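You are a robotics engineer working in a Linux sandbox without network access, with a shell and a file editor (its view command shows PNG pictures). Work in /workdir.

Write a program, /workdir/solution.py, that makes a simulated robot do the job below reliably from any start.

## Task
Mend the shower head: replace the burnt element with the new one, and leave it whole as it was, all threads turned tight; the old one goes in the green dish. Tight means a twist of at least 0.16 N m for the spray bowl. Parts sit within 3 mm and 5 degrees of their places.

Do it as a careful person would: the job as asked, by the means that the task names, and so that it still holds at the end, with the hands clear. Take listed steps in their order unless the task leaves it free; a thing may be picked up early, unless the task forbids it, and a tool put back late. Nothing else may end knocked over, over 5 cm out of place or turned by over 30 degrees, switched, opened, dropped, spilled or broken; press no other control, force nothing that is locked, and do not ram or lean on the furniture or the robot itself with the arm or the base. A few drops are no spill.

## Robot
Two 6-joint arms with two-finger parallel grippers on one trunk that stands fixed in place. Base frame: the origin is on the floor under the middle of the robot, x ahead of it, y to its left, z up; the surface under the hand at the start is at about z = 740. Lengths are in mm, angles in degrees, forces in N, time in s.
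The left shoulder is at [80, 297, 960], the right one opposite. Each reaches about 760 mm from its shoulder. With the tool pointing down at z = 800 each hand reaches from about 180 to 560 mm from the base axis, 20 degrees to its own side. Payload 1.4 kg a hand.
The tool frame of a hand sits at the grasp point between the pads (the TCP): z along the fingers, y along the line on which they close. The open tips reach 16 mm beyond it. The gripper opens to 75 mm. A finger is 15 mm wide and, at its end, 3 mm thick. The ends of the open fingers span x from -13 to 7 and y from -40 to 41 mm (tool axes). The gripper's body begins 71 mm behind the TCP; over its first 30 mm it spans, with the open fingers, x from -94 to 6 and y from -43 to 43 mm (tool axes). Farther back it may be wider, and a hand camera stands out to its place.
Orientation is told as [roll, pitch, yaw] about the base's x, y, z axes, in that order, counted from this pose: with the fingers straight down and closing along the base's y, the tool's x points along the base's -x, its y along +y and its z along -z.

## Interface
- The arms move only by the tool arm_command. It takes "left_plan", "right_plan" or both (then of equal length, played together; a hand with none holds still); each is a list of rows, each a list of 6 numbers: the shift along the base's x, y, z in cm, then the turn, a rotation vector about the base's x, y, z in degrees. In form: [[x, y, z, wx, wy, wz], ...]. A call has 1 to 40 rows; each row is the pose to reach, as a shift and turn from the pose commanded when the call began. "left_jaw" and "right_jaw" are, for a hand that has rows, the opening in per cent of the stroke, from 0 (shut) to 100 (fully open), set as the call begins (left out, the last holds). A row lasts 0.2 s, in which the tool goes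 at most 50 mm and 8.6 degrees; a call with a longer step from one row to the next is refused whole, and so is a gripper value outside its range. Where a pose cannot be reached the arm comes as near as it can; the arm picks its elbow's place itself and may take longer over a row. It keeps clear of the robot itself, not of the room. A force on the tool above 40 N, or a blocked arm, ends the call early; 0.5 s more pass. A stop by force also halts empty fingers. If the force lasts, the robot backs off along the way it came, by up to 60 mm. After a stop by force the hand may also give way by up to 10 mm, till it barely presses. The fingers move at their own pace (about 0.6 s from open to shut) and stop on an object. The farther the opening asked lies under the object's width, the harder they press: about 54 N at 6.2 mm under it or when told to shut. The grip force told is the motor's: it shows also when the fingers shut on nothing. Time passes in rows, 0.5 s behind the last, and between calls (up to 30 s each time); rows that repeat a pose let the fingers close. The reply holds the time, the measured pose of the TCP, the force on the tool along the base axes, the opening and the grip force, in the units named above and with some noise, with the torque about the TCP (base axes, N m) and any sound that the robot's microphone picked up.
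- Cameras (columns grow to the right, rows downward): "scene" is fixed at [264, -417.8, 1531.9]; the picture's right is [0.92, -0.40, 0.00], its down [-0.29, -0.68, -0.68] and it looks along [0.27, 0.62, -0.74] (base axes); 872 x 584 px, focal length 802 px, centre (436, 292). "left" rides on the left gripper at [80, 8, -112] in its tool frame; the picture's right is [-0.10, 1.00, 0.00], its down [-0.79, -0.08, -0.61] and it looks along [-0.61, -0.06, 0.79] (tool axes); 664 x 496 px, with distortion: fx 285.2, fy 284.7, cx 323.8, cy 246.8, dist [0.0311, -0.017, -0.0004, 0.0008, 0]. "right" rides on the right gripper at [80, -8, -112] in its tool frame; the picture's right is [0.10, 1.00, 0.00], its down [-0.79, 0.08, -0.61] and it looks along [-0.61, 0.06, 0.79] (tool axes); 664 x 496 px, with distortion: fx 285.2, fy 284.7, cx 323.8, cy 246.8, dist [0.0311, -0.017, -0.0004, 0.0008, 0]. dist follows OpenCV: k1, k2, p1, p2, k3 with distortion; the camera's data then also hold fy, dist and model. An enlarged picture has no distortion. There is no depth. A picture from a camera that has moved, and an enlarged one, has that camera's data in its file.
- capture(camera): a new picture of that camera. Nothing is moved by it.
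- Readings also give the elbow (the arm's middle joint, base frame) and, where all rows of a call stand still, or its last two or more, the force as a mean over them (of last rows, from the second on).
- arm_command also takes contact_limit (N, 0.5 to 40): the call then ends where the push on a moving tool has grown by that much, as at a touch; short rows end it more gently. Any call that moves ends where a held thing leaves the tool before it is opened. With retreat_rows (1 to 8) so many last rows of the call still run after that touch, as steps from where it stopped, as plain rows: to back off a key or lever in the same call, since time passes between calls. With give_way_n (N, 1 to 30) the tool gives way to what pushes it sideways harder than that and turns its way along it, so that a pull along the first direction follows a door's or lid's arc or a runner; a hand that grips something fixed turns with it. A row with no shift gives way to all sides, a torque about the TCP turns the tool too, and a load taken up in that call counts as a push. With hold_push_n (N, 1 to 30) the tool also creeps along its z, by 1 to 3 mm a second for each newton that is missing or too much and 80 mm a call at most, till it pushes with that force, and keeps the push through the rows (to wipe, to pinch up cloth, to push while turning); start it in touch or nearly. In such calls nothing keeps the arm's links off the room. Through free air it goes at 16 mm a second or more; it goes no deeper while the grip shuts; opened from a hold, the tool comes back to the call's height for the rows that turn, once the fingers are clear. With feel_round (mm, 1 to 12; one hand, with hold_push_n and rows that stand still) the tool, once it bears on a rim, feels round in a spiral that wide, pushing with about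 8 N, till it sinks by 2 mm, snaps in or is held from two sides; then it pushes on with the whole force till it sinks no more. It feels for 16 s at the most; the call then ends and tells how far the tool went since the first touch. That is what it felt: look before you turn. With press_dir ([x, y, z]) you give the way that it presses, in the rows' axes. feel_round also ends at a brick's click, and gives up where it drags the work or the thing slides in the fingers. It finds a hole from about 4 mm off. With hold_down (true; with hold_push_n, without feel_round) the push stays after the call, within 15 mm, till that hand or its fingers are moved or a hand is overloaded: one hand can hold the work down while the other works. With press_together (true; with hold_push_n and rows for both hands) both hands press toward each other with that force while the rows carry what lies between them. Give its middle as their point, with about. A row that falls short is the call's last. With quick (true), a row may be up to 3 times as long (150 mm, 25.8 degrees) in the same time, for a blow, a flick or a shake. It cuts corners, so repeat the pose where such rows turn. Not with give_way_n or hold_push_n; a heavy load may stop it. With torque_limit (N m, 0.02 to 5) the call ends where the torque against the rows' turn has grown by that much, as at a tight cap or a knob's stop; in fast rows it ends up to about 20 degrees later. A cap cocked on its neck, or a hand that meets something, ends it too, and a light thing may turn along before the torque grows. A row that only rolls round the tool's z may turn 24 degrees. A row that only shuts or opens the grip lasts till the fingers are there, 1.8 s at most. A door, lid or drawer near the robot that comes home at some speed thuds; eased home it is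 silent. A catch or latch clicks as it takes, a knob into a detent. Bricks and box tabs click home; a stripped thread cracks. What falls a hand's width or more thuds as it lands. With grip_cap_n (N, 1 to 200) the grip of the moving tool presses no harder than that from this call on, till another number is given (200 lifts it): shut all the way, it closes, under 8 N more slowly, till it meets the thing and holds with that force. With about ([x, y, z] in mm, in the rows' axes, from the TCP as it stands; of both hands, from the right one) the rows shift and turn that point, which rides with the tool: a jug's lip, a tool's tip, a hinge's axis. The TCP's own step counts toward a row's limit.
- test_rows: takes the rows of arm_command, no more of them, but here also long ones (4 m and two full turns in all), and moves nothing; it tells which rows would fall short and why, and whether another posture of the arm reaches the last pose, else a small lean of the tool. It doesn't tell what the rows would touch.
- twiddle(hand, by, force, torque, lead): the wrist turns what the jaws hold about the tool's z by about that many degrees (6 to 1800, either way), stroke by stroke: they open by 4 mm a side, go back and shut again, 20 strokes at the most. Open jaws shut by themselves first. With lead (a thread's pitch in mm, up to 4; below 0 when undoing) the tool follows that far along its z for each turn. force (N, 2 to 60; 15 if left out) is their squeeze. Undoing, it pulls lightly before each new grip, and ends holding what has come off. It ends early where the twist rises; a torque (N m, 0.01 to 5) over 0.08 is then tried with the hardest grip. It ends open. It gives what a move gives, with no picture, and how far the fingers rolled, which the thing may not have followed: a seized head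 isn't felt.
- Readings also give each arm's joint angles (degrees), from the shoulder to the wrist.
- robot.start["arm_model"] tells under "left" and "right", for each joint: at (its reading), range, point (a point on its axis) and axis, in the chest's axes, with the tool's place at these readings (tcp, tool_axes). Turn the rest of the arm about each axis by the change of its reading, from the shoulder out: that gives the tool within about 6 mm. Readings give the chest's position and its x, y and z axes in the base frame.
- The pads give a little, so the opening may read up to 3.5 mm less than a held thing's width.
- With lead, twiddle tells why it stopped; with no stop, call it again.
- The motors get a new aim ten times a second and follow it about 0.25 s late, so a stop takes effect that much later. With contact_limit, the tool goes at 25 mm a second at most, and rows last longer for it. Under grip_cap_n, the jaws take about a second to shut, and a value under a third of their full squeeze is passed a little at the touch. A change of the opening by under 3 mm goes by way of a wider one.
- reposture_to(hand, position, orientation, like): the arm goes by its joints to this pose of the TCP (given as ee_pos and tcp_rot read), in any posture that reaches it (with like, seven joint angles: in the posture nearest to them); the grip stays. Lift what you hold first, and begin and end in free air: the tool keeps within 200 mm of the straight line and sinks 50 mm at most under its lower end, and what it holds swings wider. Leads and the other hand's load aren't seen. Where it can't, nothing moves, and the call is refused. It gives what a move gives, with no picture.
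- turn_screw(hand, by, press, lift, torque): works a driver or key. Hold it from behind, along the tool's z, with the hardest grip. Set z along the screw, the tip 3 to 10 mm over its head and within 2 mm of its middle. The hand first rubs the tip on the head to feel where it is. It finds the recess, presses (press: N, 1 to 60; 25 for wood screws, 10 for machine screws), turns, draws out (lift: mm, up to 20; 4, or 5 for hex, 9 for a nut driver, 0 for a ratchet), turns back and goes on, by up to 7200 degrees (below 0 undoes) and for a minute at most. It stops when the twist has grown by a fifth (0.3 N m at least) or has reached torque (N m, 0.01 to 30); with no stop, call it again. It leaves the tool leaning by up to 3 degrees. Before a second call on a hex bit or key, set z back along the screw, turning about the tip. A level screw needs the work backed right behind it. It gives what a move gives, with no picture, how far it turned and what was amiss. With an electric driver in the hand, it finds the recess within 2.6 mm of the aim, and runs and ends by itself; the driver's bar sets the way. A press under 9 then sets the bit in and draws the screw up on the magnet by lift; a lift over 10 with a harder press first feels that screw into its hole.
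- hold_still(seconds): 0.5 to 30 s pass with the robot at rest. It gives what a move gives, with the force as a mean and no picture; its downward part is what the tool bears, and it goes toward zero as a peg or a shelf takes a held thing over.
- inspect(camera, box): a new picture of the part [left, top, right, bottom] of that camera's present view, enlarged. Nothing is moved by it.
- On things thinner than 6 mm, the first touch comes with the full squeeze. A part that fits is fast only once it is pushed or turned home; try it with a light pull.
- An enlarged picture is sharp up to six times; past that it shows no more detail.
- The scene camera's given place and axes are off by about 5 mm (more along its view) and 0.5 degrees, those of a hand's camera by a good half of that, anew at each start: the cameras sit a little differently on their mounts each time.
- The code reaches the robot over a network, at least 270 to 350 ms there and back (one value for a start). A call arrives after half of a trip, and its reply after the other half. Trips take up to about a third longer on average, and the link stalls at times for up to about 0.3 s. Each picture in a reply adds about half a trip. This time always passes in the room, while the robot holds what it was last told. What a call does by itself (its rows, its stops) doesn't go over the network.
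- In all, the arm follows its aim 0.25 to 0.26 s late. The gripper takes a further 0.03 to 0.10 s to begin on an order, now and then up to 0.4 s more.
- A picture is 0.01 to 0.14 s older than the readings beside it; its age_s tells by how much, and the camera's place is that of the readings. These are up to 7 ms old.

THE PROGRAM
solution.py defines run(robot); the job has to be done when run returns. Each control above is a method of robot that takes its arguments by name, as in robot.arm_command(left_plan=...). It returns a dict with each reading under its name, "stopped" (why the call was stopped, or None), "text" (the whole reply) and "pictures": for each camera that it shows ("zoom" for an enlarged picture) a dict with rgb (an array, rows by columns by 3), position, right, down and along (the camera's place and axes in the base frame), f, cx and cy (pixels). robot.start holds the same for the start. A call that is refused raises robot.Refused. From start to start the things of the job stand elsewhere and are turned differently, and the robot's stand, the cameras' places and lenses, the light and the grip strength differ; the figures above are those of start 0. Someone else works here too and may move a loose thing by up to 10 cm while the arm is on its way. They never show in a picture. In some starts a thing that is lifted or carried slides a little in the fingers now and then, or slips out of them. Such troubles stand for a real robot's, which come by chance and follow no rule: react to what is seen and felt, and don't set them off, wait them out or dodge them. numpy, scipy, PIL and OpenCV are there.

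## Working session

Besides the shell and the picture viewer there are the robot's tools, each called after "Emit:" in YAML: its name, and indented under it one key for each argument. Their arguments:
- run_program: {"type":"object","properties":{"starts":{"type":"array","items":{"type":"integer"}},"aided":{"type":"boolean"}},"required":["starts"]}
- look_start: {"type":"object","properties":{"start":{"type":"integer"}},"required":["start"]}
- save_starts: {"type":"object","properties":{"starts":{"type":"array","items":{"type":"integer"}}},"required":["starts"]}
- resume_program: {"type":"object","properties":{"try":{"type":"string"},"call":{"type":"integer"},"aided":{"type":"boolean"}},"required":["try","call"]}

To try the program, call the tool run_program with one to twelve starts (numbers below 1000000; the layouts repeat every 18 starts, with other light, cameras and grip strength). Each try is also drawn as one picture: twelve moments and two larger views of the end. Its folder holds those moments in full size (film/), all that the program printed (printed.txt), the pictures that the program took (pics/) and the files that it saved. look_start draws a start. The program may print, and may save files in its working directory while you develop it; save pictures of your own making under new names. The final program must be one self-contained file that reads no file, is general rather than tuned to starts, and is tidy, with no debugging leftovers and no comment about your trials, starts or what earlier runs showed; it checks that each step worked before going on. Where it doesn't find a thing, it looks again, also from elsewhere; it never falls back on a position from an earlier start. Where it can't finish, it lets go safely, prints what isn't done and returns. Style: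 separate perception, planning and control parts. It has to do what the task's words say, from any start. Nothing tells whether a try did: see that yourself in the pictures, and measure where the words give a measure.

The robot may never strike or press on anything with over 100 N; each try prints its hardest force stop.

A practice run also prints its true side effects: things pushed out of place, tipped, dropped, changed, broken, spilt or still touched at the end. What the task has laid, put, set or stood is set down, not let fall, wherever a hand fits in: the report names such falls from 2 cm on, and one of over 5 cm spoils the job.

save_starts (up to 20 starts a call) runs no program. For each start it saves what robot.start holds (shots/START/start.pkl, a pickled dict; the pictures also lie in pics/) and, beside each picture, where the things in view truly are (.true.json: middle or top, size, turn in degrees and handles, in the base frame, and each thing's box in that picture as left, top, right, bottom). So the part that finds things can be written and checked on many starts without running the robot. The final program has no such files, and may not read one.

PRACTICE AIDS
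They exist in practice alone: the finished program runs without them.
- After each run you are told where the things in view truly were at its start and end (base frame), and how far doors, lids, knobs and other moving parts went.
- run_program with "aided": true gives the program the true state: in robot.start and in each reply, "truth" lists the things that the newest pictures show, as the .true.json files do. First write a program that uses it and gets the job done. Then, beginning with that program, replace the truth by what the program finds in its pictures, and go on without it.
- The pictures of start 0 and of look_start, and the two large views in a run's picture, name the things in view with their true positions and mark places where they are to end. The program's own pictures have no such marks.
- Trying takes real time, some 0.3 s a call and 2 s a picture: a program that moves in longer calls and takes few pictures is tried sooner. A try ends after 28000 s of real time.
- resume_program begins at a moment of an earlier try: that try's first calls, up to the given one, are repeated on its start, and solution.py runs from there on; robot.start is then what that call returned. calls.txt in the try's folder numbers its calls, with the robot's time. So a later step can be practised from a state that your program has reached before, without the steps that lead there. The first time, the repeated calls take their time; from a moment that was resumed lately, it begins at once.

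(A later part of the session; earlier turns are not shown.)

```bash
cd /workdir; cat src/h_job.py
```

```text
# ======================================================================================
# The job
# ======================================================================================

STROKE = 120.0                                       # what the hand turns the bowl by at a time
FULL_THREAD = 360 * THREAD_LENGTH / THREAD_PITCH
SNUG = 0.5                                           # N m as read, the joints' friction included
TRIES = 5


class Job(Bench):
    """The steps of the repair. Each can be begun again from wherever it went wrong."""

    def __init__(self, robot):
        super().__init__(robot)
        self.watched = None              # the housing as the right camera sees it
        self.undone = 0.0                # how far the bowl is turned from tight
        self.bowl_spin = self.chamber_spin = None

    def prepare(self):
        self.find_shower_head()
        if not any(self.see_dish(camera) for camera in self.views()):
            raise Trouble("the green dish isn't to be seen")
        self.hunt(self.new)
        for hand in self.hands:
            self.rest(hand)
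            hand.calibrate()

    # ---- the right camera's view of the thread

    def watch(self):
        """Brings the right camera to where it sees the side of the housing, and finds it there."""
        hand, place = self.right, self.housing.place
        yaw = bearing(hand.side, place.p) + 20
        hand.travel(Pose(place.p + turn(Z * yaw) @ [-220, 0, 246], attitude(yaw, 36)), self.obstacles(), opening=0)
        top, height = (BOWL, self.thread_height()) if self.at_housing(self.bowl) else (CHAMBER, FLOOR)
        for reach in (45, 5):
            fit = locate(hand.look(place.at(Z * 45), 75 + reach), HOUSING_SIDE.topped(top, height), place, reach)
            place, = hand.level(fit.pose)
        if fit.share < 0.35:
            raise Trouble("the right camera can't make out the housing")
        self.watched = place

    def thread_height(self):
        return BOWL_SEAT + THREAD_PITCH * min(self.undone, FULL_THREAD) / 360

    def see_joint(self, height, reach=8.0):
        """The bowl's pose in the housing, where it is expected at a height, by the right camera."""
        view = self.right.look(self.watched.at(Z * (height + 60) / 2), (height + 60) / 2 + 25 + reach)
        outline = locate(view, BOWL, Pose(self.watched.p + Z * height), reach)
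        bowl = max(outline, fit_nozzles(view, outline.pose), key=lambda fit: fit.share + 0.4 * (fit is not outline))
        if bowl.share < 0.3:
            raise Trouble("the right camera can't make out the spray bowl")
        housing = locate(view, HOUSING_SIDE, self.watched, reach, [(BOWL, bowl.pose)], sway=(1.5, 0.3, 0.01))
        return housing.pose.inverse() @ bowl.pose

    def bowl_height(self, expected, reach=8.0):
        """How high the bowl sits on the housing. Both share an axis, which settles their distance."""
        seen = self.see_joint(expected, reach).p
        sight = self.watched.local((self.right.pose @ self.right.eye).p)
        return seen[2] - sight[2] * (seen[:2] @ sight[:2]) / (sight[:2] @ sight[:2])

    # ---- turning the bowl

    def stroke_yaws(self):
        """The yaws, from first to last in the undoing sense, over which the hand turns the bowl."""
        yaws = yaws_around("left", self.housing.place.p)
        knob = self.housing.place.at(Z * (BOWL_SEAT + self.bowl.hold + 10))
        margins = np.array([joint_margin("left", grasp_pose(knob, yaw, self.bowl.lean)) for yaw in yaws])
        count = int(STROKE / 5) + 1
        first = int(np.argmax([margins[k:k + count].min() for k in range(len(yaws) - count + 1)]))
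        return np.linspace(yaws[first], yaws[first] + STROKE, 5)

    def swing_to(self, yaw):
        """Lets go of the knob and swings the hand round it, lifted clear."""
        hand, lift = self.left, 10
        if hand.load:
            self.bowl.place, lift = hand.held, 26
            hand.open(self.bowl.opening)
        lifted = hand.pose.shifted(Z * lift)
        arc = [lifted.turned(turn(Z * a), lifted.at(PAD)) for a in np.linspace(0, yaw - hand.yaw, 20)]
        hand.hop(self.bowl.tool(Grasp(yaw), 18), [lifted], arc, pace=(8.0, BRISK[1]))
        self.sight(hand, self.bowl, 10)

    def rehearse(self, yaws):
        """Swings the open hand round the knob; returns the commands that keep it truly centred."""
        hand, way = self.left, []
        self.home_in(hand, self.bowl, Grasp(yaws[0]), 14, 3.0)
        aim = hand.pose
        for k, yaw in enumerate(yaws):
            if k:
                arc = [aim.turned(turn(Z * a), aim.at(PAD)) for a in np.linspace(0, yaw - yaws[k - 1], 7)]
                hand.follow(arc, origin=aim)
                aim = arc[-1]
                self.sight(hand, self.bowl, 10)
            wanted = self.bowl.tool(Grasp(yaw), 14)
            way.append(Pose(aim.p + wanted.p - hand.pose.p, wanted.R @ hand.pose.R.T @ aim.R))
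        return way

    def grip_knob(self, yaw):
        self.swing_to(yaw)
        self.home_in(self.left, self.bowl, Grasp(yaw), within=2.0)
        self.take(self.left, self.bowl)

    def strokes(self, sense):
        """Turns the bowl stroke by stroke (sense 1 undoes); tells after each whether it met resistance."""
        hand, yaws = self.left, self.stroke_yaws()[::sense]
        if hand.load or abs(hand.yaw - yaws[0]) > 10:
            self.swing_to(yaws[0])
        way = self.rehearse(yaws)
        for _ in range(int(2 * FULL_THREAD / STROKE)):
            self.grip_knob(yaws[0])
            before, limit = hand.yaw, 0.25 if sense < 0 else 0.45 if self.undone > STROKE / 2 else 2.0
            stop = hand.turn_along(way, sense * THREAD_PITCH * STROKE / 360, torque_limit=limit)
            self.undone += hand.yaw - before
            yield stop is not None

    def comes_off(self):
        """Lifts the held bowl a little; if the housing comes along, sets it down again."""
        self.left.shift(Z * 20)
        if self.bowl_height(BOWL_SEAT + THREAD_LENGTH + 10, 14) > BOWL_SEAT + THREAD_LENGTH + 4:
            self.undone = FULL_THREAD
            return True
        self.left.shift(-Z * 20)
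        return False

    def unscrew(self):
        hand, bowl = self.left, self.bowl
        self.watch()
        if self.undone >= FULL_THREAD:
            self.fetch(hand, bowl)
            if self.comes_off():
                return
        else:
            self.reach_for(hand, bowl, Grasp(self.stroke_yaws()[0]))
        if self.bowl_spin is None:
            self.bowl_spin = bowl.place.yaw + FULL_THREAD
            self.note_head(Pose(bowl.place.p - Z * BOWL_SEAT, self.housing.place.R))
        for resisted in self.strokes(1):
            if self.undone > FULL_THREAD - resisted * STROKE and self.comes_off():
                return
        raise Trouble("the spray bowl doesn't come off")

    # ---- taking apart

    def park(self, part, lift):
        """Stands a part aside, lifted clear of what is in the housing, unless it already is aside."""
        hand = self.left
        if hand.load is part or self.from_housing(self.find(part).middle) < part.shape.radius + 130:
            self.fetch(hand, part)
            if self.from_housing(hand.held.p) < 45:
                hand.shift(Z * lift)
            self.put_aside(hand, hand)

    def remove_bowl(self):
        if self.left.load is None and self.at_housing(self.find(self.bowl)):
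            self.unscrew()
        self.park(self.bowl, 42)
        self.rest(self.right)

    def remove_chamber(self):
        if self.chamber_spin is None:
            self.chamber_spin = self.chamber.place.yaw
        self.park(self.chamber, 66)

    def see_in_housing(self, hand, part, reach=5.0):
        """Looks at a part and at the housing under it; returns the part's pose in the housing."""
        if hand.load is part:
            self.check_grip(hand)
            part.place = hand.held
        else:
            self.sight(hand, part)
        if part is self.bowl:
            seen = self.see_joint(self.housing.place.local(part.place.p)[2], reach + 5)
            axes = self.housing.place.R
            self.housing.place = Pose(part.place.p - axes @ seen.p, axes)
            return seen
        view = hand.look(self.housing.place.at(Z * SOCKET_TOP), 50 + reach)
        others = [(part.shape, part.place)]
        if part is self.chamber:
            others.append((ELEMENT, self.housing.place.shifted(Z * ELEMENT_SEAT)))
        fit = locate(view, HOUSING, self.housing.place, reach, others)
        if fit.share < 0.4:
            raise Trouble("the housing can't be made out")
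        self.housing.place, part.place = hand.level(fit.pose, part.place)
        return self.housing.place.inverse() @ part.place

    def brace_yaw(self, hand):
        return bearing(hand.side, self.housing.place.p) + (12 if hand is self.right else -12)

    def brace(self, hand):
        """Holds the housing down with the shut fingers laid on its rim."""
        yaw = self.brace_yaw(hand)
        axes = attitude(yaw, 50, 90 if hand is self.right else -90)

        def over_rim(lift):
            tip = self.housing.place.at(Z * (RIM + lift)) - 38 * turn(Z * yaw) @ X
            return Pose(tip - axes @ Z * FINGERTIP, axes)
        hand.travel(over_rim(60), self.obstacles(), opening=0)
        for lift, reach in ((22, 35), (6, 8)):
            self.sight(hand, self.housing, reach)
            hand.hop(over_rim(lift), pace=STEADY)
        hand.press(10, 3.0, hold_down=True)

    def pulling_hands(self):
        """The hand that pulls the burnt element, the one that braces, and what keeps them apart."""
        plans = []
        for hand, helper, sense in ((self.left, self.right, -1), (self.right, self.left, 1)):
            def apart(tool, hand=hand, helper=helper, sense=sense):
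                return sense * (tool_yaw(hand.side, tool) - self.brace_yaw(helper)) - 74
            merit = min(self.best_grasp(hand, self.burnt, apart)[1], self.dish_margin(hand)[0] / 4 - 2)
            plans.append((merit, hand, helper, apart))
        return max(plans, key=lambda plan: plan[0])[1:]

    def pull_burnt(self):
        hand, helper, apart = self.pulling_hands()
        self.rest(hand)
        self.brace(helper)
        self.fetch(hand, self.burnt, apart)
        hand.shift(Z * 28)
        free = self.see_in_housing(hand, self.burnt, 25).p[2] > SOCKET_TOP + 2
        hand.shift(Z * (20 if free else -28))
        if not free:
            raise Trouble("the burnt element doesn't come out")
        helper.shift(Z * 45, STEADY)
        self.rest(helper)

    def dish_margin(self, hand):
        """How easily a hand reaches into the dish, and with which lean."""
        point = self.dish.p + Z * 45
        return max((min(joint_margin(hand.side, grasp_pose(point, bearing(hand.side, point), lean)), 30), -lean)
                   for lean in (30, 40, 50, 60))

    def over_dish(self, hand, height):
        """The tool pose that has the load's lowest point at a height over the dish's middle."""
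        tool = Pose(R=attitude(bearing(hand.side, self.dish.p), -self.dish_margin(hand)[1]))
        pegs = load_pegs(ELEMENT, tool @ hand.grip)
        return tool.shifted(self.dish.p + Z * height - [*pegs[:, :2].mean(0), pegs[:, 2].min()])

    def lay_in_dish(self, hand):
        for _ in range(4):
            aimed = self.dish
            if self.dish_margin(hand)[0] < 0:
                self.put_aside(hand, self.left if hand is self.right else self.right)
                raise Trouble("the dish is out of this hand's reach")
            hand.travel(self.over_dish(hand, 38), self.obstacles(), 16, STEADY)
            if not self.see_dish(hand):
                hand.shift(Z * 50 - 70 * unit(flat(hand.pose.axis)), STEADY)
                if not (self.see_dish(hand) or self.see_dish(self.scene)):
                    raise Trouble("the green dish isn't to be seen")
            elif np.linalg.norm(self.dish.p - aimed.p) < 20:
                break
        hand.follow([self.over_dish(hand, 12)], pace=GENTLE)
        hand.press(2, 3.0)
        self.burnt.place = hand.held
        self.let_go(hand, self.burnt, 50)
        view = hand.look(self.dish.p + Z * 20, 70)
        fit = fit_resting(view, ELEMENT, is_dull, flat(self.burnt.middle) + Z * self.dish.p[2])
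        self.burnt.place, self.burnt.missing = fit.pose, fit.share < 0.4
        self.rest(hand)

    def in_dish(self, part):
        return np.abs(self.dish.local(part.middle)[:2]).max() < 55

    def discard_burnt(self):
        burnt = self.burnt
        if burnt in self.unheld():
            if self.in_dish(self.find(burnt)):
                return
            if self.at_housing(burnt) and burnt.place.tilt < 8:
                self.pull_burnt()
            else:
                hand = max(self.hands, key=self.dish_margin)
                self.come_to(hand, burnt, any_way=True)
                self.take(hand, burnt)
        self.lay_in_dish(self.left if self.left.load else self.right)
        if not self.in_dish(self.find(burnt)):
            raise Trouble("the burnt element isn't in the dish")

    # ---- putting together

    def carry_over(self, hand, height, yaw):
        """Carries the held part, upright, to a height over the housing."""
        place = hand.standing_on(self.housing.place.at(Z * height), yaw)
        hand.travel(hand.holding(place), self.obstacles(), 14, STEADY)

    def line_up(self, hand, height, within, spin=None, reach=5.0):
        """Brings the held part over the housing's middle by sight, upright and with a given spin."""
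        for attempt in range(8):
            seen = self.see_in_housing(hand, hand.load, 5.0 if attempt else reach)
            twist = 0.0 if spin is None else wrap(spin - seen.yaw)
            slack = 1 + 0.15 * attempt
            foot = self.housing.place.at(Z * height)
            if abs(twist) > 2.5 * slack or seen.tilt > 2.0 * slack:
                hand.hop(hand.holding(hand.standing_on(foot, hand.yaw + twist)))
            elif np.hypot(*seen.p[:2]) > within * slack or abs(seen.p[2] - height) > 2.5 * slack:
                hand.hop(hand.pose.shifted(foot - hand.held.p))
            else:
                return

    def plugging(self, hand, grip):
        """The merit and the spin of the easier way to plug in the element, held with a grip."""
        obstacles, body = self.obstacles(self.new), Body(self.new.opening)
        return max((ease(hand.side, [self.housing.place @ Pose(Z * h, turn(Z * spin)) @ grip.inverse()
                                     for h in (ELEMENT_SEAT, 65)], body, obstacles), spin) for spin in (0, 180))

    def see_pins(self, hand):
        """Notes how the new element's pins are turned; tells whether they could be seen."""
        new = self.new
        pins = fit_pins(hand.look(new.place.at(Z * PIN_LENGTH), 25), hand.held if hand.load else new.place)
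        if pins.share > 0.4:
            new.place, hand.grip = pins.pose, hand.pose.inverse() @ pins.pose
        return pins.share > 0.4

    def take_new(self, hand):
        """Takes the new element so that the wrist can turn its pins to the socket's holes."""
        new = self.new
        self.come_to(hand, new)

        def pluggable(tool):
            return self.plugging(hand, tool.inverse() @ new.place)[0]
        if self.see_pins(hand) and pluggable(hand.pose) < 7:
            grasp, merit = self.best_grasp(hand, new, pluggable)
            if merit > pluggable(hand.pose) + 1:
                hand.shift(Z * 22)
                self.home_in(hand, new, grasp, 22, 3.0)
                self.home_in(hand, new, grasp)
        self.take(hand, new)

    def insert_new(self):
        hand, new = self.left, self.new
        if hand.load is None:
            self.take_new(hand)
        self.stand_up(hand)
        spin = self.plugging(hand, hand.grip)[1]
        self.carry_over(hand, 64, hand.yaw + wrap(self.housing.place.yaw + spin - hand.held.yaw))
        self.line_up(hand, 60, 4.0, reach=30)
        if not self.see_pins(hand):
            raise Trouble("the new element's pins can't be made out")
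        view = hand.look(self.housing.place.at(Z * SOCKET_TOP), 28)
        self.housing.place = fit_holes(view, self.housing.place).pose
        self.line_up(hand, SOCKET_TOP + 4, 0.9, self.plugging(hand, hand.grip)[1])
        self.rig.listen()
        hand.press(4, 2.0)
        if "snap" not in self.rig.sounds:
            hand.press(7, 2.0)
        if "snap" not in self.rig.listen() or self.see_in_housing(hand, new).p[2] > ELEMENT_SEAT + 2:
            hand.shift(Z * 28)
            raise Trouble("the new element didn't click in")
        self.let_go(hand, new)
        if "pop" in self.rig.listen() or not self.seated(hand, new, ELEMENT_SEAT):
            raise Trouble("the new element didn't stay in its socket")

    def seated(self, hand, part, height):
        seen = self.see_in_housing(hand, part, 8)
        return np.linalg.norm(seen.p - Z * height) < 3 and seen.tilt < 4

    def refit_chamber(self):
        hand, chamber = self.left, self.chamber
        self.fetch(hand, chamber)
        ahead = bearing(hand.side, self.housing.place.p)
        yaw = hand.yaw + wrap(self.chamber_spin - hand.held.yaw)
        self.carry_over(hand, 94, yaw if abs(yaw - ahead) < 60 else ahead)
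        self.line_up(hand, 92, 3.0, reach=25)
        self.line_up(hand, SOCKET_TOP + 4, 0.9)
        hand.press(3, 2.0)
        if self.see_in_housing(hand, chamber).p[2] > FLOOR + 2.5:
            hand.shift(Z * 60)
            raise Trouble("the chamber doesn't go down over the socket")
        self.let_go(hand, chamber)
        if not self.seated(hand, chamber, FLOOR):
            raise Trouble("the chamber doesn't sit right")

    def seat_bowl(self):
        """Sets the bowl on the thread, turned as it was when it came off, and gives it a first turn."""
        hand, bowl = self.left, self.bowl
        middle = self.stroke_yaws()[2]
        self.watch()
        wanted = middle - wrap(self.bowl_spin - bowl.place.yaw)
        self.fetch(hand, bowl, lambda tool: 12 - min(abs(wrap(tool_yaw(hand.side, tool) - wanted)), 30) / 8)
        yaw = middle + wrap(hand.yaw + self.bowl_spin - hand.held.yaw - middle, NOZZLE_PERIOD)
        self.carry_over(hand, 98, yaw)
        self.line_up(hand, 98, 8.0, reach=20)
        hand.hop(hand.holding(hand.standing_on(self.housing.place.at(Z * 58), yaw)))
        self.line_up(hand, 51, 1.0)
        hand.press(3, 2.0)
        if self.see_in_housing(hand, bowl).p[2] > self.thread_height() + 2.5:
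            raise Trouble("the spray bowl doesn't go down onto the thread")
        before, axis = hand.yaw, hand.held.p
        arc = (hand.pose.turned(turn(-Z * angle), axis) for angle in np.arange(0, STROKE + 1, 5))
        hand.follow(list(itertools.takewhile(lambda pose: joint_margin(hand.side, pose) > 15, arc)))
        self.undone += hand.yaw - before

    def snug(self):
        """Twists the bowl on in small steps till it is well tight."""
        hand, yaws = self.left, self.stroke_yaws()
        if hand.yaw < yaws[1]:
            self.grip_knob(yaws[2])
        for _ in range(9):
            before = hand.yaw
            hand.follow([hand.pose.turned(turn(-Z * 2.5), hand.pose.at(PAD))], pace=GENTLE)
            self.undone += hand.yaw - before
            if hand.reading("torque")[2] > SNUG:
                return True
        return False

    def refit_bowl(self):
        hand, bowl = self.left, self.bowl
        if hand.load is None and self.at_housing(self.find(bowl)) and self.undone < FULL_THREAD - STROKE:
            self.watch()
            self.reach_for(hand, bowl, Grasp(self.stroke_yaws()[-1]))
        else:
            if hand.load or self.at_housing(bowl):
                self.undone = FULL_THREAD
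                self.remove_bowl()
            self.seat_bowl()
        for resisted in self.strokes(-1):
            if resisted or self.undone < FULL_THREAD / 2:
                height = self.bowl_height(self.thread_height())
                if height > max(self.thread_height() + 3, BOWL_SEAT + THREAD_LENGTH - 1.5):
                    self.undone = FULL_THREAD
                    raise Trouble("the thread hasn't taken")
                if resisted and height < BOWL_SEAT + 1.5 and self.snug():
                    break
        else:
            raise Trouble("the spray bowl doesn't get tight")
        bowl.place = hand.held
        self.let_go(hand, bowl, 45)

    # ---- running the steps

    def free_hands(self):
        """After a mishap: lets go of what rests in the housing and lifts the empty hands."""
        for hand in self.hands:
            part = hand.load
            if part and self.from_housing(hand.held.p) < 20 and self.housing.place.local(hand.held.p)[2] < RIM + 3:
                part.place = hand.held
                self.let_go(hand, part)
            elif part is None and hand.pose.p[2] < BOARD_TOP + 140:
                hand.shift(Z * 45, STEADY)
        self.rest(self.right)

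    def attempt(self, step):
        for number in range(TRIES):
            try:
                if number:
                    self.free_hands()
                step()
                return True
            except Trouble as trouble:
                print(f"Trouble: {trouble}")
        return False

    def withdraw(self):
        """Puts down whatever is still held and takes both hands away."""
        for hand in self.hands:
            if hand.load:
                self.put_aside(hand, hand)
            self.rest(hand)

    def work(self):
        steps = [(self.prepare, "finding the parts"),
                 (self.remove_bowl, "taking off the spray bowl"),
                 (self.remove_chamber, "taking out the chamber"),
                 (self.discard_burnt, "putting the burnt element in the dish"),
                 (self.insert_new, "plugging in the new element"),
                 (self.refit_chamber, "putting back the chamber"),
                 (self.refit_bowl, "screwing the spray bowl on tight")]
        left_over = [words for _, words in itertools.dropwhile(lambda step: self.attempt(step[0]), steps)]
        if left_over:
            self.attempt(self.free_hands)
        if not self.attempt(self.withdraw):
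            left_over.append("taking the hands away")
        print(f"Not done: {', '.join(left_over)}." if left_over else "The shower head is mended.")


def run(robot):
    Job(robot).work()
```

```bash
cd /workdir; cat build.py dev/full.py dev/trace.py dev/plantest.py dev/pv.py; cat /tmp/sub.py; cat mont.py
```

```text
"""build.py [driver.py [state file]] : concatenates the sources into solution.py"""
import sys,glob
s=''.join(open(f).read() for f in sorted(glob.glob('/workdir/src/*.py')))
if len(sys.argv)>1:
    s+=open('/workdir/dev/trace.py').read()
    if len(sys.argv)>2: s+='STATE='+open(sys.argv[2]).read()+'\n'
    s+=open(sys.argv[1]).read()
open('/workdir/solution.py','w').write(s); compile(s,'solution.py','exec')
_att=Job.attempt
def _attempt(self,step):
    print(f'##### {step.__name__} t={self.rig.robot.t} undone={self.undone:.0f}')
    r=_att(self,step)
    if r and step.__name__ not in('withdraw','free_hands') and CHECK: checkpoint(self,step.__name__)
    return r
Job.attempt=_attempt
def _wrap(cls,name,show=None):
    f=getattr(cls,name)
    def g(self,*a,**k):
        r=f(self,*a,**k)
        if show: print('   ',name,show(self,r,*a,**k))
        return r
    g.__name__=name; setattr(cls,name,g)
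_wrap(Job,'see_in_housing',lambda s,r,h,p,*a,**k:(p.name,r.p,r.axis[:2]*57.3,round(r.yaw,1),tr(p.name,'housing')))
_wrap(Job,'bowl_height',lambda s,r,*a:(round(r,1),round(s.undone),tr('bowl','housing')))
_wrap(Job,'best_grasp',lambda s,r,h,p,*a,**k:(h.side,p.name,r))
_wrap(Job,'hunt',lambda s,r,p:(p.name,p.middle,p.place.axis*57.3,tr(p.name)))
_wrap(Job,'see_dish',lambda s,r,c:(r,s.dish and s.dish.p,tr('green dish')))
_wrap(Job,'take',lambda s,r,h,p:(p.name,round(s.undone),tr(p.name)))
_wrap(Job,'put_down',lambda s,r,h,p:(p.p,tr('')))
_fr=fit_resting
def fit_resting(view,shape,colour,spot):
    f=_fr(view,shape,colour,spot)
    print(f"      resting {_name(shape)} at {spot} p={f.pose.p} tilt={f.pose.axis*57.3} share={f.share:.2f} n={f.count:.0f}")
    if DRAW: _draw(view,shape,f.pose,(),'resting')
    return f
_fd=find_dish
def find_dish(*a):
    f=_fd(*a); print('      dish',f.pose and f.pose.p,round(float(f.share),2)); return f
CHECK=True
def run(robot):
    if 'STATE' in globals():
        j=restore(robot,STATE); names=['prepare','remove_bowl','remove_chamber','discard_burnt','insert_new','refit_chamber','refit_bowl']
        for n in names[names.index(STATE['tag'])+1:]:
            if not j.attempt(getattr(j,n)): print('GAVE UP'); break
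        j.attempt(j.withdraw)
    else: Job(Tracer(robot)).work()


# ---------------- development only ----------------
import pickle as _pk, base64 as _b64, time as _tm
from PIL import Image as _Im
np.set_printoptions(precision=1,suppress=True,linewidth=200)
class Tracer:
    def __init__(s,robot):
        s._r=robot; s.start=robot.start; s.Refused=robot.Refused; s.n=0; s.truth={}; s.job=None; s.t=0
    def __getattr__(s,name):
        def f(**kw):
            r=getattr(s._r,name)(**kw); s.n+=1; _T[0]=s
            t=r.get('truth')
            if t is not None: s.truth={o['name']:o for o in (t['things'] if isinstance(t,dict) else t)}
            if 'time' in r and name not in('capture','inspect'):
                s.t=r['time']
                h=kw.get('hand') or ('left' if 'left_plan' in kw or 'right_plan' not in kw else 'right')
                plan=kw.get(h+'_plan'); o={k:v for k,v in kw.items() if not k.endswith('_plan')}
                ex=[l for l in r['text'].split('\n') if not l.startswith(("left joints","right joints",'left_','right_','time','chest'))]
                print(f"[{s.n}] t={r['time']} {name[:4]} {h} {len(plan) if plan else ''} {np.array(plan[-1])*[10,10,10,1,1,1] if plan else ''} {o or ''} -> p={r[h+'_ee_pos']} r={r[h+'_tcp_rot']} F={r[h+'_wrist_force']} Tz={r[h+'_torque'][2]} w={r[h+'_width']} g={r[h+'_grasp_force']} {ex or ''}")
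            else: print(f"[{s.n}] {name} {kw}")
            return r
        return f
_T=[None]; _cnt=[0]
def tr(*names):
    T=_T[0].truth
    if T: print('      TRUE',[(n,T[n]['centre'],T[n]['yaw'],T[n]['tilt']) for n in T if 'centre' in T[n] and any(k in n for k in names)])
def _name(shape):
    return next((k for k,v in globals().items() if v is shape and k.isupper()),'shape')
def _draw(view,shape,pose,others,tag):
    im=view.rgb.copy()
    p,px,n,sg=visible_edges(view,shape,pose,others)
    if len(p):
        o,c=nearest_edges(view,px,n,sg,2.5)
        for u,oo,cc in zip(px,o,c): cv2.circle(im,tuple(np.round(u*16).astype(int).tolist()),12,(0,255,0) if abs(oo)<1.2 and cc>.05 else (255,0,255),-1,cv2.LINE_AA,4)
    _cnt[0]+=1
    _Im.fromarray(im).save(f'fit{_T[0].n:03d}_{_cnt[0]:03d}_{tag}.jpg',quality=85)
_locate=locate
def locate(view,shape,guess,reach,others=(),**kw):
    f=_locate(view,shape,guess,reach,others,**kw)
    print(f"      fit {_name(shape)} p={f.pose.p} d={f.pose.p-guess.p} tilt={f.pose.axis*57.3} yaw={f.pose.yaw:.1f} share={f.share:.2f} n={f.count:.0f}")
    if DRAW: _draw(view,shape,f.pose,others,_name(shape))
    return f
_noz=fit_nozzles
def fit_nozzles(view,pose):
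    f=_noz(view,pose)
    print(f"      dots p={f.pose.p} tilt={f.pose.axis[:2]*57.3} yaw={f.pose.yaw:.1f} share={f.share:.2f} n={f.count:.0f}")
    return f
_pins=fit_pins
def fit_pins(view,pose):
    f=_pins(view,pose)
    print(f"      pins yaw={f.pose.yaw:.1f} share={f.share:.2f} n={f.count:.0f}")
    return f
_holes=fit_holes
def fit_holes(view,pose,others=()):
    f=_holes(view,pose,others)
    print(f"      holes p={f.pose.p} d={f.pose.p-pose.p} yaw={f.pose.yaw:.1f} from {pose.yaw:.1f} share={f.share:.2f} n={f.count:.0f}")
    if DRAW: _draw(view,SOCKET,f.pose,others,'holes')
    return f
DRAW=True
_SH={k:v for k,v in globals().items() if isinstance(v,Shape)}
def _enc(o,job):
    if isinstance(o,Pose): return ('P',o.p.tolist(),o.R.tolist())
    if isinstance(o,np.ndarray): return ('A',o.tolist())
    if isinstance(o,Part): return ('part',(job.parts+[job.housing]).index(o))
    if isinstance(o,(list,tuple)): return ('L',[_enc(x,job) for x in o])
    if isinstance(o,(bool,str,type(None))): return ('V',o)
    if isinstance(o,(int,float,np.number)): return ('V',float(o))
    return None
def _dec(e,job):
    return {'P':lambda:Pose(e[1],e[2]),'A':lambda:np.array(e[1]),'part':lambda:(job.parts+[job.housing])[e[1]],'L':lambda:[_dec(x,job) for x in e[1]],'V':lambda:e[1]}[e[0]]()
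def checkpoint(job,tag):
    job.rig.call('hold_still',seconds=0.5)
    st={'job':{k:_enc(v,job) for k,v in vars(job).items() if k not in('parts','bowl','chamber','burnt','new','housing','hands') and _enc(v,job)},
        'places':[_enc(p.place,job) for p in job.parts+[job.housing]],
        'hands':{h.side:{k:_enc(v,job) for k,v in vars(h).items() if _enc(v,job)} for h in (job.left,job.right)},
        'wide':{k:(v.f,v.centre.tolist(),v.size.tolist(),_enc(v.camera,job)) for k,v in job.rig.wide.items()},'n':job.rig.robot.n,'tag':tag}
    open(f'state_{tag}.txt','w').write(repr(st)); print(f'=== checkpoint {tag} at call {job.rig.robot.n}')
def restore(robot,st):
    job=Job.__new__(Job); R=Tracer(robot); R.n=st['n']; _T[0]=R
    def rig_init(s,robot):
        s.robot=robot; s.readings=dict(robot.start); s.wide={}; s.sounds=''
        for k,(f,c,sz,cam) in st['wide'].items():
            v=View.__new__(View); v.f,v.centre,v.size,v.camera=f,np.array(c),np.array(sz),_dec(cam,None); s.wide[k]=v
    Rig.__init__=rig_init; job.__init__(R)
    for k,e in st['job'].items(): setattr(job,k,_dec(e,job))
    for p,e in zip(job.parts+[job.housing],st['places']): p.place=_dec(e,job)
    for h in (job.left,job.right):
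        for k,e in st['hands'][h.side].items(): setattr(h,k,_dec(e,job))
    return job
import glob,json,pickle,time
for f in sorted(glob.glob('/workdir/src/*.py')): exec(open(f).read())
np.set_printoptions(precision=0,suppress=True,linewidth=200)
class R: Refused=Exception
def settool(h,t):
    h.rig.readings[h.side+'_ee_pos']=t.p; h.rig.readings[h.side+'_tcp_rot']=Rotation.from_matrix(t.R@FINGERS_DOWN).as_euler('xyz',True)
def grab(j,h,p,any_way=False,limit=None):
    g,m=j.best_grasp(h,p,limit,any_way); l=(int(g.lean),g.hold); settool(h,p.tool(g)); h.load=p; h.grip=h.pose.inverse()@p.place; h.rig.readings[h.side+'_width']=p.width
    return round(m,1),round(h.yaw-bearing(h.side,h.pose.p)),l
for k in (5,12,14):
    r=R(); r.start=pickle.load(open(f'shots/{k}/start.pkl','rb')); j=Job(r); L=j.left
    T={o['name']:o for o in json.load(open(f'shots/{k}/pics/000_scene.true.json'))['things']}
    c=T['spray bowl']['centre']; j.note_head(Pose([c[0],c[1],752])); j.bowl.place=Pose([c[0],c[1],788])
    j.clutter=[np.array([c[0]+x,c[1]-165,760]) for x in (0,110)]
    j.dish=Pose([*T['green dish']['centre'][:2],756],turn(Z*T['green dish']['yaw']))
    n=T['new element']
    if n['tilt']:
        Rr=turn(Z*(n['yaw']-90 if k==5 else n['yaw']+90))@turn(Y*90)@turn(Z*45); j.new.place=Pose(np.array(n['centre'])-Rr@Z*24.5,Rr)
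    else: j.new.place=Pose([*n['centre'][:2],752],turn(Z*(n['yaw']+90)))
    out=[k,c[:2]]
    t=time.time()
    for p in (j.bowl,j.chamber):
        g=grab(j,L,p); p.place=j.parking_place(L,L); L.load=None; out+=[p.name[:3],g,p.place.p[:2]-c[:2]]
    h,hp,ap=j.pulling_hands(); out+=['pull',h.side,grab(j,h,j.burnt,limit=ap),np.round(j.dish_margin(h))]; h.load=None
    y=j.brace_yaw(hp); axes=attitude(y,50,90 if hp is j.right else -90); tip=j.housing.place.at(Z*45)-38*turn(Z*y)@X; b=Pose(tip-axes@Z*16,axes)
    out+=['brace',round(joint_margin(hp.side,b)),round(Obstacles(j.obstacles(j.burnt).posts[1:]).clearance(Body(0).pegs(b)))]
    j.burnt.place=None
    g=grab(j,L,j.new); L.load=None; out+=['new',g]
    if g[0]<0:
        out+=['any',[grab(j,h,j.new,True) for h in (j.right,L)]]; j.right.load=None
        j.new.place=j.laying_place(L,L); L.load=None; out+=[j.new.place.p,heading(j.new.place.axis),grab(j,L,j.new)]; L.load=None
    out+=[round(j.plugging(L,L.grip)[0],1),grab(j,L,j.new,limit=lambda tool:j.plugging(L,tool.inverse()@j.new.place)[0])]; L.load=None
    j.new.place=j.burnt.place=None
    out+=['re',grab(j,L,j.chamber)]; L.load=None; j.chamber.place=None; out+=[grab(j,L,j.bowl)]
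    print(*out,round(time.time()-t,1))
import json, pickle, glob, time, sys, os
from PIL import Image
for _f in ('a_geometry','b_models','b_parts','c_view','d_find'): exec(open(f'/workdir/src/{_f}.py').read())
np.set_printoptions(precision=2,suppress=True,linewidth=170)
def loadpic(f):
    c=json.load(open(f.replace('.png','.json')))
    for k in ('position','right','down','along','dist'):
        if k in c: c[k]=np.array(c[k],float)
    c['rgb']=np.array(Image.open(f).convert('RGB'))
    return c
def overlay(view,items,others=(),im=None):
    im=view.rgb.copy() if im is None else im
    for shape,pose in items:
        p,px,n,sg=visible_edges(view,shape,pose,others)
        if not len(p): continue
        o,c=nearest_edges(view,px,n,sg,2.5)
        for u,oo,cc in zip(px,o,c):
            cv2.circle(im,tuple(np.round(u*16).astype(int).tolist()),14,(0,255,0) if abs(oo)<1.2 and cc>.05 else (255,0,255),-1,cv2.LINE_AA,4)
    return im
def sheet(ims,out='/workdir/pics/m.png',cols=3,w=600):
    ims=[cv2.resize(i,(w,int(i.shape[0]*w/i.shape[1])),interpolation=cv2.INTER_AREA) for i in ims]
    h=max(i.shape[0] for i in ims); rows=(len(ims)+cols-1)//cols
    W=np.zeros((rows*h,cols*w,3),np.uint8)
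    for k,i in enumerate(ims): W[(k//cols)*h:(k//cols)*h+i.shape[0],(k%cols)*w:(k%cols+1)*w]=i
    Image.fromarray(W).save(out)
def tool_of(r,h='left'):
    return Pose(r[h+'_ee_pos'],Rotation.from_euler('xyz',r[h+'_tcp_rot'],degrees=True).as_matrix()@FINGERS_DOWN)
def shot(k): return pickle.load(open(f'/workdir/shots/{k}/start.pkl','rb'))
def logof(run):
    return {e[0]:e for e in pickle.load(open(f'/workdir/runs/{run}/log.pkl','rb'))}
def sub(f,a,b,n=1):
    f='/workdir/src/'+f if '/' not in f else f
    s=open(f).read(); assert s.count(a)>=1,(f,a); open(f,'w').write(s.replace(a,b) if n==0 else s.replace(a,b,n))
def between(f,a,b,new):
    f='/workdir/src/'+f if '/' not in f else f
    s=open(f).read(); i=s.index(a); k=s.index(b,i); open(f,'w').write(s[:i]+new+s[k:])
import sys
from PIL import Image, ImageDraw
def mont(files, out, cols=2, w=None, label=True):
    ims=[Image.open(f).convert('RGB') for f in files]
    if w is None: w=max(i.width for i in ims)
    ims=[i.resize((w,int(i.height*w/i.width)),Image.LANCZOS) if i.width!=w else i for i in ims]
    h=max(i.height for i in ims)
    rows=(len(ims)+cols-1)//cols
    W=Image.new('RGB',(cols*w,rows*h))
    for k,i in enumerate(ims):
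        if label:
            ImageDraw.Draw(i).text((3,3),'/'.join(files[k].split('/')[-3:]),fill=(255,255,0))
        W.paste(i,((k%cols)*w,(k//cols)*h))
    W.save(out)
if __name__=='__main__':
    mont(sys.argv[4:], sys.argv[1], int(sys.argv[2]), int(sys.argv[3]) or None)
```

```bash
cd /workdir; ls runs/031_start18 | head -5; grep -n "#####\|Trouble\|heard\|dish\|see_in_housing\|bowl_height\|best_grasp" runs/031_start18/printed.txt | cut -c1-230 | head -120
```

```text
calls.txt
film
film.png
fit004_001_BOWL.jpg
fit007_002_resting.jpg
1:##### prepare t=0 undone=0
8:      dish [500.3 -55.7 756. ] 0.62
10:    see_dish (True, array([500.3, -55.7, 756. ]), None)
22:##### remove_bowl t=28.6 undone=0
173:    bowl_height (np.float64(57.6), 950, None)
186:      TRUE [('new element', [519.0, 87.0, 776.0], 66.0, 0), ('spray bowl', [633.0, 393.0, 788.0], 105.0, 0), ('shower work board', [585.0, 190.0, 761.0], -90.0, 0), ('green dish', [504.0, -55.0, 763.0], 143.0, 0), ('shower hou
191:##### remove_chamber t=277.7 undone=900
192:    best_grasp ('left', 'chamber', (Grasp(yaw=np.float64(-13.129934633859616), lean=np.float64(30.0), hold=None), np.float64(10.568686794776532)))
225:##### discard_burnt t=316.5 undone=900
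226:    best_grasp ('left', 'burnt element', (Grasp(yaw=np.float64(-28.129934633859616), lean=np.float64(30.0), hold=None), np.float64(10.388131574368462)))
227:    best_grasp ('right', 'burnt element', (Grasp(yaw=np.float64(61.6674768537517), lean=np.float64(60.0), hold=None), np.float64(10.00924243067439)))
237:    best_grasp ('left', 'burnt element', (Grasp(yaw=np.float64(-28.129934633859616), lean=np.float64(30.0), hold=None), np.float64(10.388131574368462)))
256:[137] t=363.6 arm_ left 6 [ 0.  0. 28.  0.  0.  0.]  -> p=[522.4, 193.7, 856.0] r=[-3.1, -29.1, -26.6] F=[0.2, -0.6, -1.3] Tz=-0.04 w=30.6 g=42.6 ['heard: pop']
261:Trouble: the housing can't be made out
266:      dish [433.3   6.3 756. ] 0.09
267:      TRUE [('green dish', [504.0, -56.0, 763.0], 143.0, 0)]
268:    see_dish (False, array([500.3, -55.7, 756. ]), None)
271:      dish [502.3 -47.7 756. ] 0.03
272:      TRUE [('green dish', [504.0, -56.0, 763.0], 143.0, 0)]
273:    see_dish (False, array([500.3, -55.7, 756. ]), None)
275:      dish [499.3 -56.7 756. ] 0.6
276:      TRUE [('green dish', [504.0, -56.0, 763.0], 143.0, 0)]
277:    see_dish (True, array([499.3, -56.7, 756. ]), None)
280:      dish [504.3 -54.7 756. ] 0.22
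281:      TRUE [('green dish', [504.0, -56.0, 763.0], 143.0, 0)]
282:    see_dish (False, array([499.3, -56.7, 756. ]), None)
285:      dish [501.3 -48.7 756. ] 0.18
286:      TRUE [('green dish', [504.0, -56.0, 763.0], 143.0, 0)]
287:    see_dish (False, array([499.3, -56.7, 756. ]), None)
289:      dish [498.3 -57.7 756. ] 0.6
290:      TRUE [('green dish', [504.0, -56.0, 763.0], 143.0, 0)]
291:    see_dish (True, array([498.3, -57.7, 756. ]), None)
294:      dish [500.3 -55.7 756. ] 0.18
295:      TRUE [('green dish', [504.0, -56.0, 763.0], 143.0, 0)]
296:    see_dish (False, array([498.3, -57.7, 756. ]), None)
299:      dish [500.3 -49.7 756. ] 0.17
300:      TRUE [('green dish', [504.0, -56.0, 763.0], 143.0, 0)]
301:    see_dish (False, array([498.3, -57.7, 756. ]), None)
303:      dish [500.3 -55.7 756. ] 0.61
304:      TRUE [('green dish', [504.0, -56.0, 763.0], 143.0, 0)]
305:    see_dish (True, array([500.3, -55.7, 756. ]), None)
308:      dish [502.3 -53.7 756. ] 0.21
309:      TRUE [('green dish', [504.0, -56.0, 763.0], 143.0, 0)]
310:    see_dish (False, array([500.3, -55.7, 756. ]), None)
313:      dish [499.3 -50.7 756. ] 0.21
314:      TRUE [('green dish', [504.0, -56.0, 763.0], 143.0, 0)]
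315:    see_dish (False, array([500.3, -55.7, 756. ]), None)
317:      dish [499.3 -56.7 756. ] 0.61
318:      TRUE [('green dish', [504.0, -56.0, 763.0], 143.0, 0)]
319:    see_dish (True, array([499.3, -56.7, 756. ]), None)
329:##### insert_new t=422.0 undone=900
330:    best_grasp ('left', 'new element', (Grasp(yaw=np.float64(19.645193240686368), lean=np.int64(54), hold=None), np.float64(10.649359988951254)))
351:    see_in_housing ('new element', array([-17.8,   3.3,  82.5]), array([0.5, 1.8]), -0.8, None)
358:    see_in_housing ('new element', array([-1.3,  3. , 65.3]), array([0.2, 1.8]), -0.1, None)
365:    see_in_housing ('new element', array([ 1.1,  2. , 60.5]), array([0.3, 1.8]), -0.3, None)
375:    see_in_housing ('new element', array([ 0.9,  2. , 60. ]), array([0.4, 1.8]), -0.8, None)
382:    see_in_housing ('new element', array([ 0.3,  0.8, 43.4]), array([0.6, 1.7]), -1.0, None)
383:[193] t=464.6 arm_ left 10 [0. 0. 0. 0. 0. 0.] {'hold_push_n': 4.0, 'press_dir': [0, 0, -1]} -> p=[523.3, 189.4, 828.8] r=[-5.3, -52.1, 49.9] F=[-2.9, 0.4, 4.9] Tz=0.02 w=30.9 g=42.1 ['heard: snap']
389:    see_in_housing ('new element', array([ 0.4,  0.1, 30.9]), array([0.1, 1.1]), -0.8, None)
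397:    see_in_housing ('new element', array([ 0.5,  0.3, 31.2]), array([0. , 0.1]), -0.8, None)
400:##### refit_chamber t=472.9 undone=900
401:    best_grasp ('left', 'chamber', (Grasp(yaw=np.float64(12.161279400282323), lean=np.float64(30.0), hold=None), np.float64(11.32455532033676)))
423:    see_in_housing ('chamber', array([ 3.7, -0.6, 92.9]), array([-0.1, -0.1]), -2.4, None)
430:    see_in_housing ('chamber', array([-4.3,  1.5, 93.3]), array([ 0.8, -0.3]), -2.3, None)
437:    see_in_housing ('chamber', array([-0.4,  0.3, 91.1]), array([ 0.8, -0.3]), -2.4, None)
443:    see_in_housing ('chamber', array([-0.6,  0.3, 90.9]), array([ 0.8, -0.4]), -2.4, None)
450:    see_in_housing ('chamber', array([ 1.6, -0.5, 43.9]), array([ 0.6, -0.3]), -2.4, None)
457:    see_in_housing ('chamber', array([-0.1, -0.1, 43.8]), array([ 0.6, -0.3]), -2.4, None)
464:    see_in_housing ('chamber', array([ 0.9, -0.4, 30.1]), array([ 0.3, -0.2]), -2.4, None)
472:    see_in_housing ('chamber', array([ 0.8, -0.3, 30.1]), array([ 0. , -0.1]), -2.4, None)
475:##### refit_bowl t=527.9 undone=900
481:    best_grasp ('left', 'spray bowl', (Grasp(yaw=np.float64(4.382754134207586), lean=np.int64(38), hold=None), np.float64(11.32455532033676)))
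514:    see_in_housing ('spray bowl', array([-3.2, -0.6, 93.5]), array([ 0.5, -0.5]), -4.4, None)
524:    see_in_housing ('spray bowl', array([  0.2,  -0.6, 103.8]), array([ 0.1, -0.6]), -4.4, None)
534:    see_in_housing ('spray bowl', array([-0.8,  0.6, 96.3]), array([ 0.3, -0.4]), -4.4, None)
544:    see_in_housing ('spray bowl', array([ 1.4,  0.5, 58.7]), array([-0.8, -0.3]), -29.5, None)
554:    see_in_housing ('spray bowl', array([-0.3,  0.5, 51.2]), array([-0.8, -0.3]), -29.5, None)
564:    see_in_housing ('spray bowl', array([-0. ,  0.1, 43.6]), array([ 0.2, -0.3]), -29.5, None)
647:    bowl_height (np.float64(38.9), 337, None)
666:    bowl_height (np.float64(37.9), 218, None)
685:    bowl_height (np.float64(36.7), 98, None)
704:    bowl_height (np.float64(35.9), 6, None)
730:##### withdraw t=808.4 undone=-2
```

```bash
cd /workdir; ls runs/031_start23/pics | sed -n 100,150p | tr '\n' ' '; grep -n "dish" runs/031_start23/printed.txt | cut -c1-200
```

```text
156_zoom.png 160_zoom.json 160_zoom.png 162_zoom.json 162_zoom.png 165_zoom.json 165_zoom.png 168_zoom.json 168_zoom.png 169_zoom.json 169_zoom.png 175_left.json 175_left.png 177_left.json 177_left.png 178_scene.json 178_scene.png 180_left.json 180_left.png 182_left.json 182_left.png 183_scene.json 183_scene.png 185_left.json 185_left.png 187_left.json 187_left.png 188_scene.json 188_scene.png 190_left.json 190_left.png 192_left.json 192_left.png 193_scene.json 193_scene.png 198_zoom.json 198_zoom.png 200_scene.json 200_scene.png 201_zoom.json 201_zoom.png 204_zoom.json 204_zoom.png 206_zoom.json 206_zoom.png 208_zoom.json 208_zoom.png 211_zoom.json 211_zoom.png 214_zoom.json 214_zoom.png 8:      dish [476.4 -14.7 756. ] 0.96
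10:    see_dish (True, array([476.4, -14.7, 756. ]), None)
193:      TRUE [('new element', [457.0, 153.0, 768.0], -154.0, 90), ('spray bowl', [591.0, 440.0, 788.0], 107.0, 0), ('shower work board', [535.0, 240.0, 761.0], -90.0, 0), ('green dish', [475.0, -25.
266:      dish [373.4  47.3 756. ] 0.01
267:      TRUE [('green dish', [475.0, -25.0, 763.0], -90.0, 0)]
268:    see_dish (False, array([476.4, -14.7, 756. ]), None)
271:      dish [355.4 107.3 756. ] 0.0
272:      TRUE [('green dish', [475.0, -25.0, 763.0], -90.0, 0)]
273:    see_dish (False, array([476.4, -14.7, 756. ]), None)
275:      dish [478.4 -15.7 756. ] 0.96
276:      TRUE [('green dish', [475.0, -25.0, 763.0], -90.0, 0)]
277:    see_dish (True, array([478.4, -15.7, 756. ]), None)
280:      dish [381.4  91.3 756. ] 0.0
281:      TRUE [('green dish', [475.0, -25.0, 763.0], -90.0, 0)]
282:    see_dish (False, array([478.4, -15.7, 756. ]), None)
285:      dish [357.4 109.3 756. ] 0.0
286:      TRUE [('green dish', [475.0, -25.0, 763.0], -90.0, 0)]
287:    see_dish (False, array([478.4, -15.7, 756. ]), None)
289:      dish [477.4 -16.7 756. ] 0.97
290:      TRUE [('green dish', [475.0, -25.0, 763.0], -90.0, 0)]
291:    see_dish (True, array([477.4, -16.7, 756. ]), None)
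294:      dish [386.4  96.3 756. ] 0.0
295:      TRUE [('green dish', [475.0, -25.0, 763.0], -90.0, 0)]
296:    see_dish (False, array([477.4, -16.7, 756. ]), None)
299:      dish [347.4  93.3 756. ] 0.0
300:      TRUE [('green dish', [475.0, -25.0, 763.0], -90.0, 0)]
301:    see_dish (False, array([477.4, -16.7, 756. ]), None)
303:      dish [476.4 -14.7 756. ] 0.96
304:      TRUE [('green dish', [475.0, -25.0, 763.0], -90.0, 0)]
305:    see_dish (True, array([476.4, -14.7, 756. ]), None)
308:      dish [355.4  89.3 756. ] 0.0
309:      TRUE [('green dish', [475.0, -25.0, 763.0], -90.0, 0)]
310:    see_dish (False, array([476.4, -14.7, 756. ]), None)
313:      dish [352.4  98.3 756. ] 0.0
314:      TRUE [('green dish', [475.0, -25.0, 763.0], -90.0, 0)]
315:    see_dish (False, array([476.4, -14.7, 756. ]), None)
317:      dish [478.4 -15.7 756. ] 0.96
318:      TRUE [('green dish', [475.0, -25.0, 763.0], -90.0, 0)]
319:    see_dish (True, array([478.4, -15.7, 756. ]), None)
```

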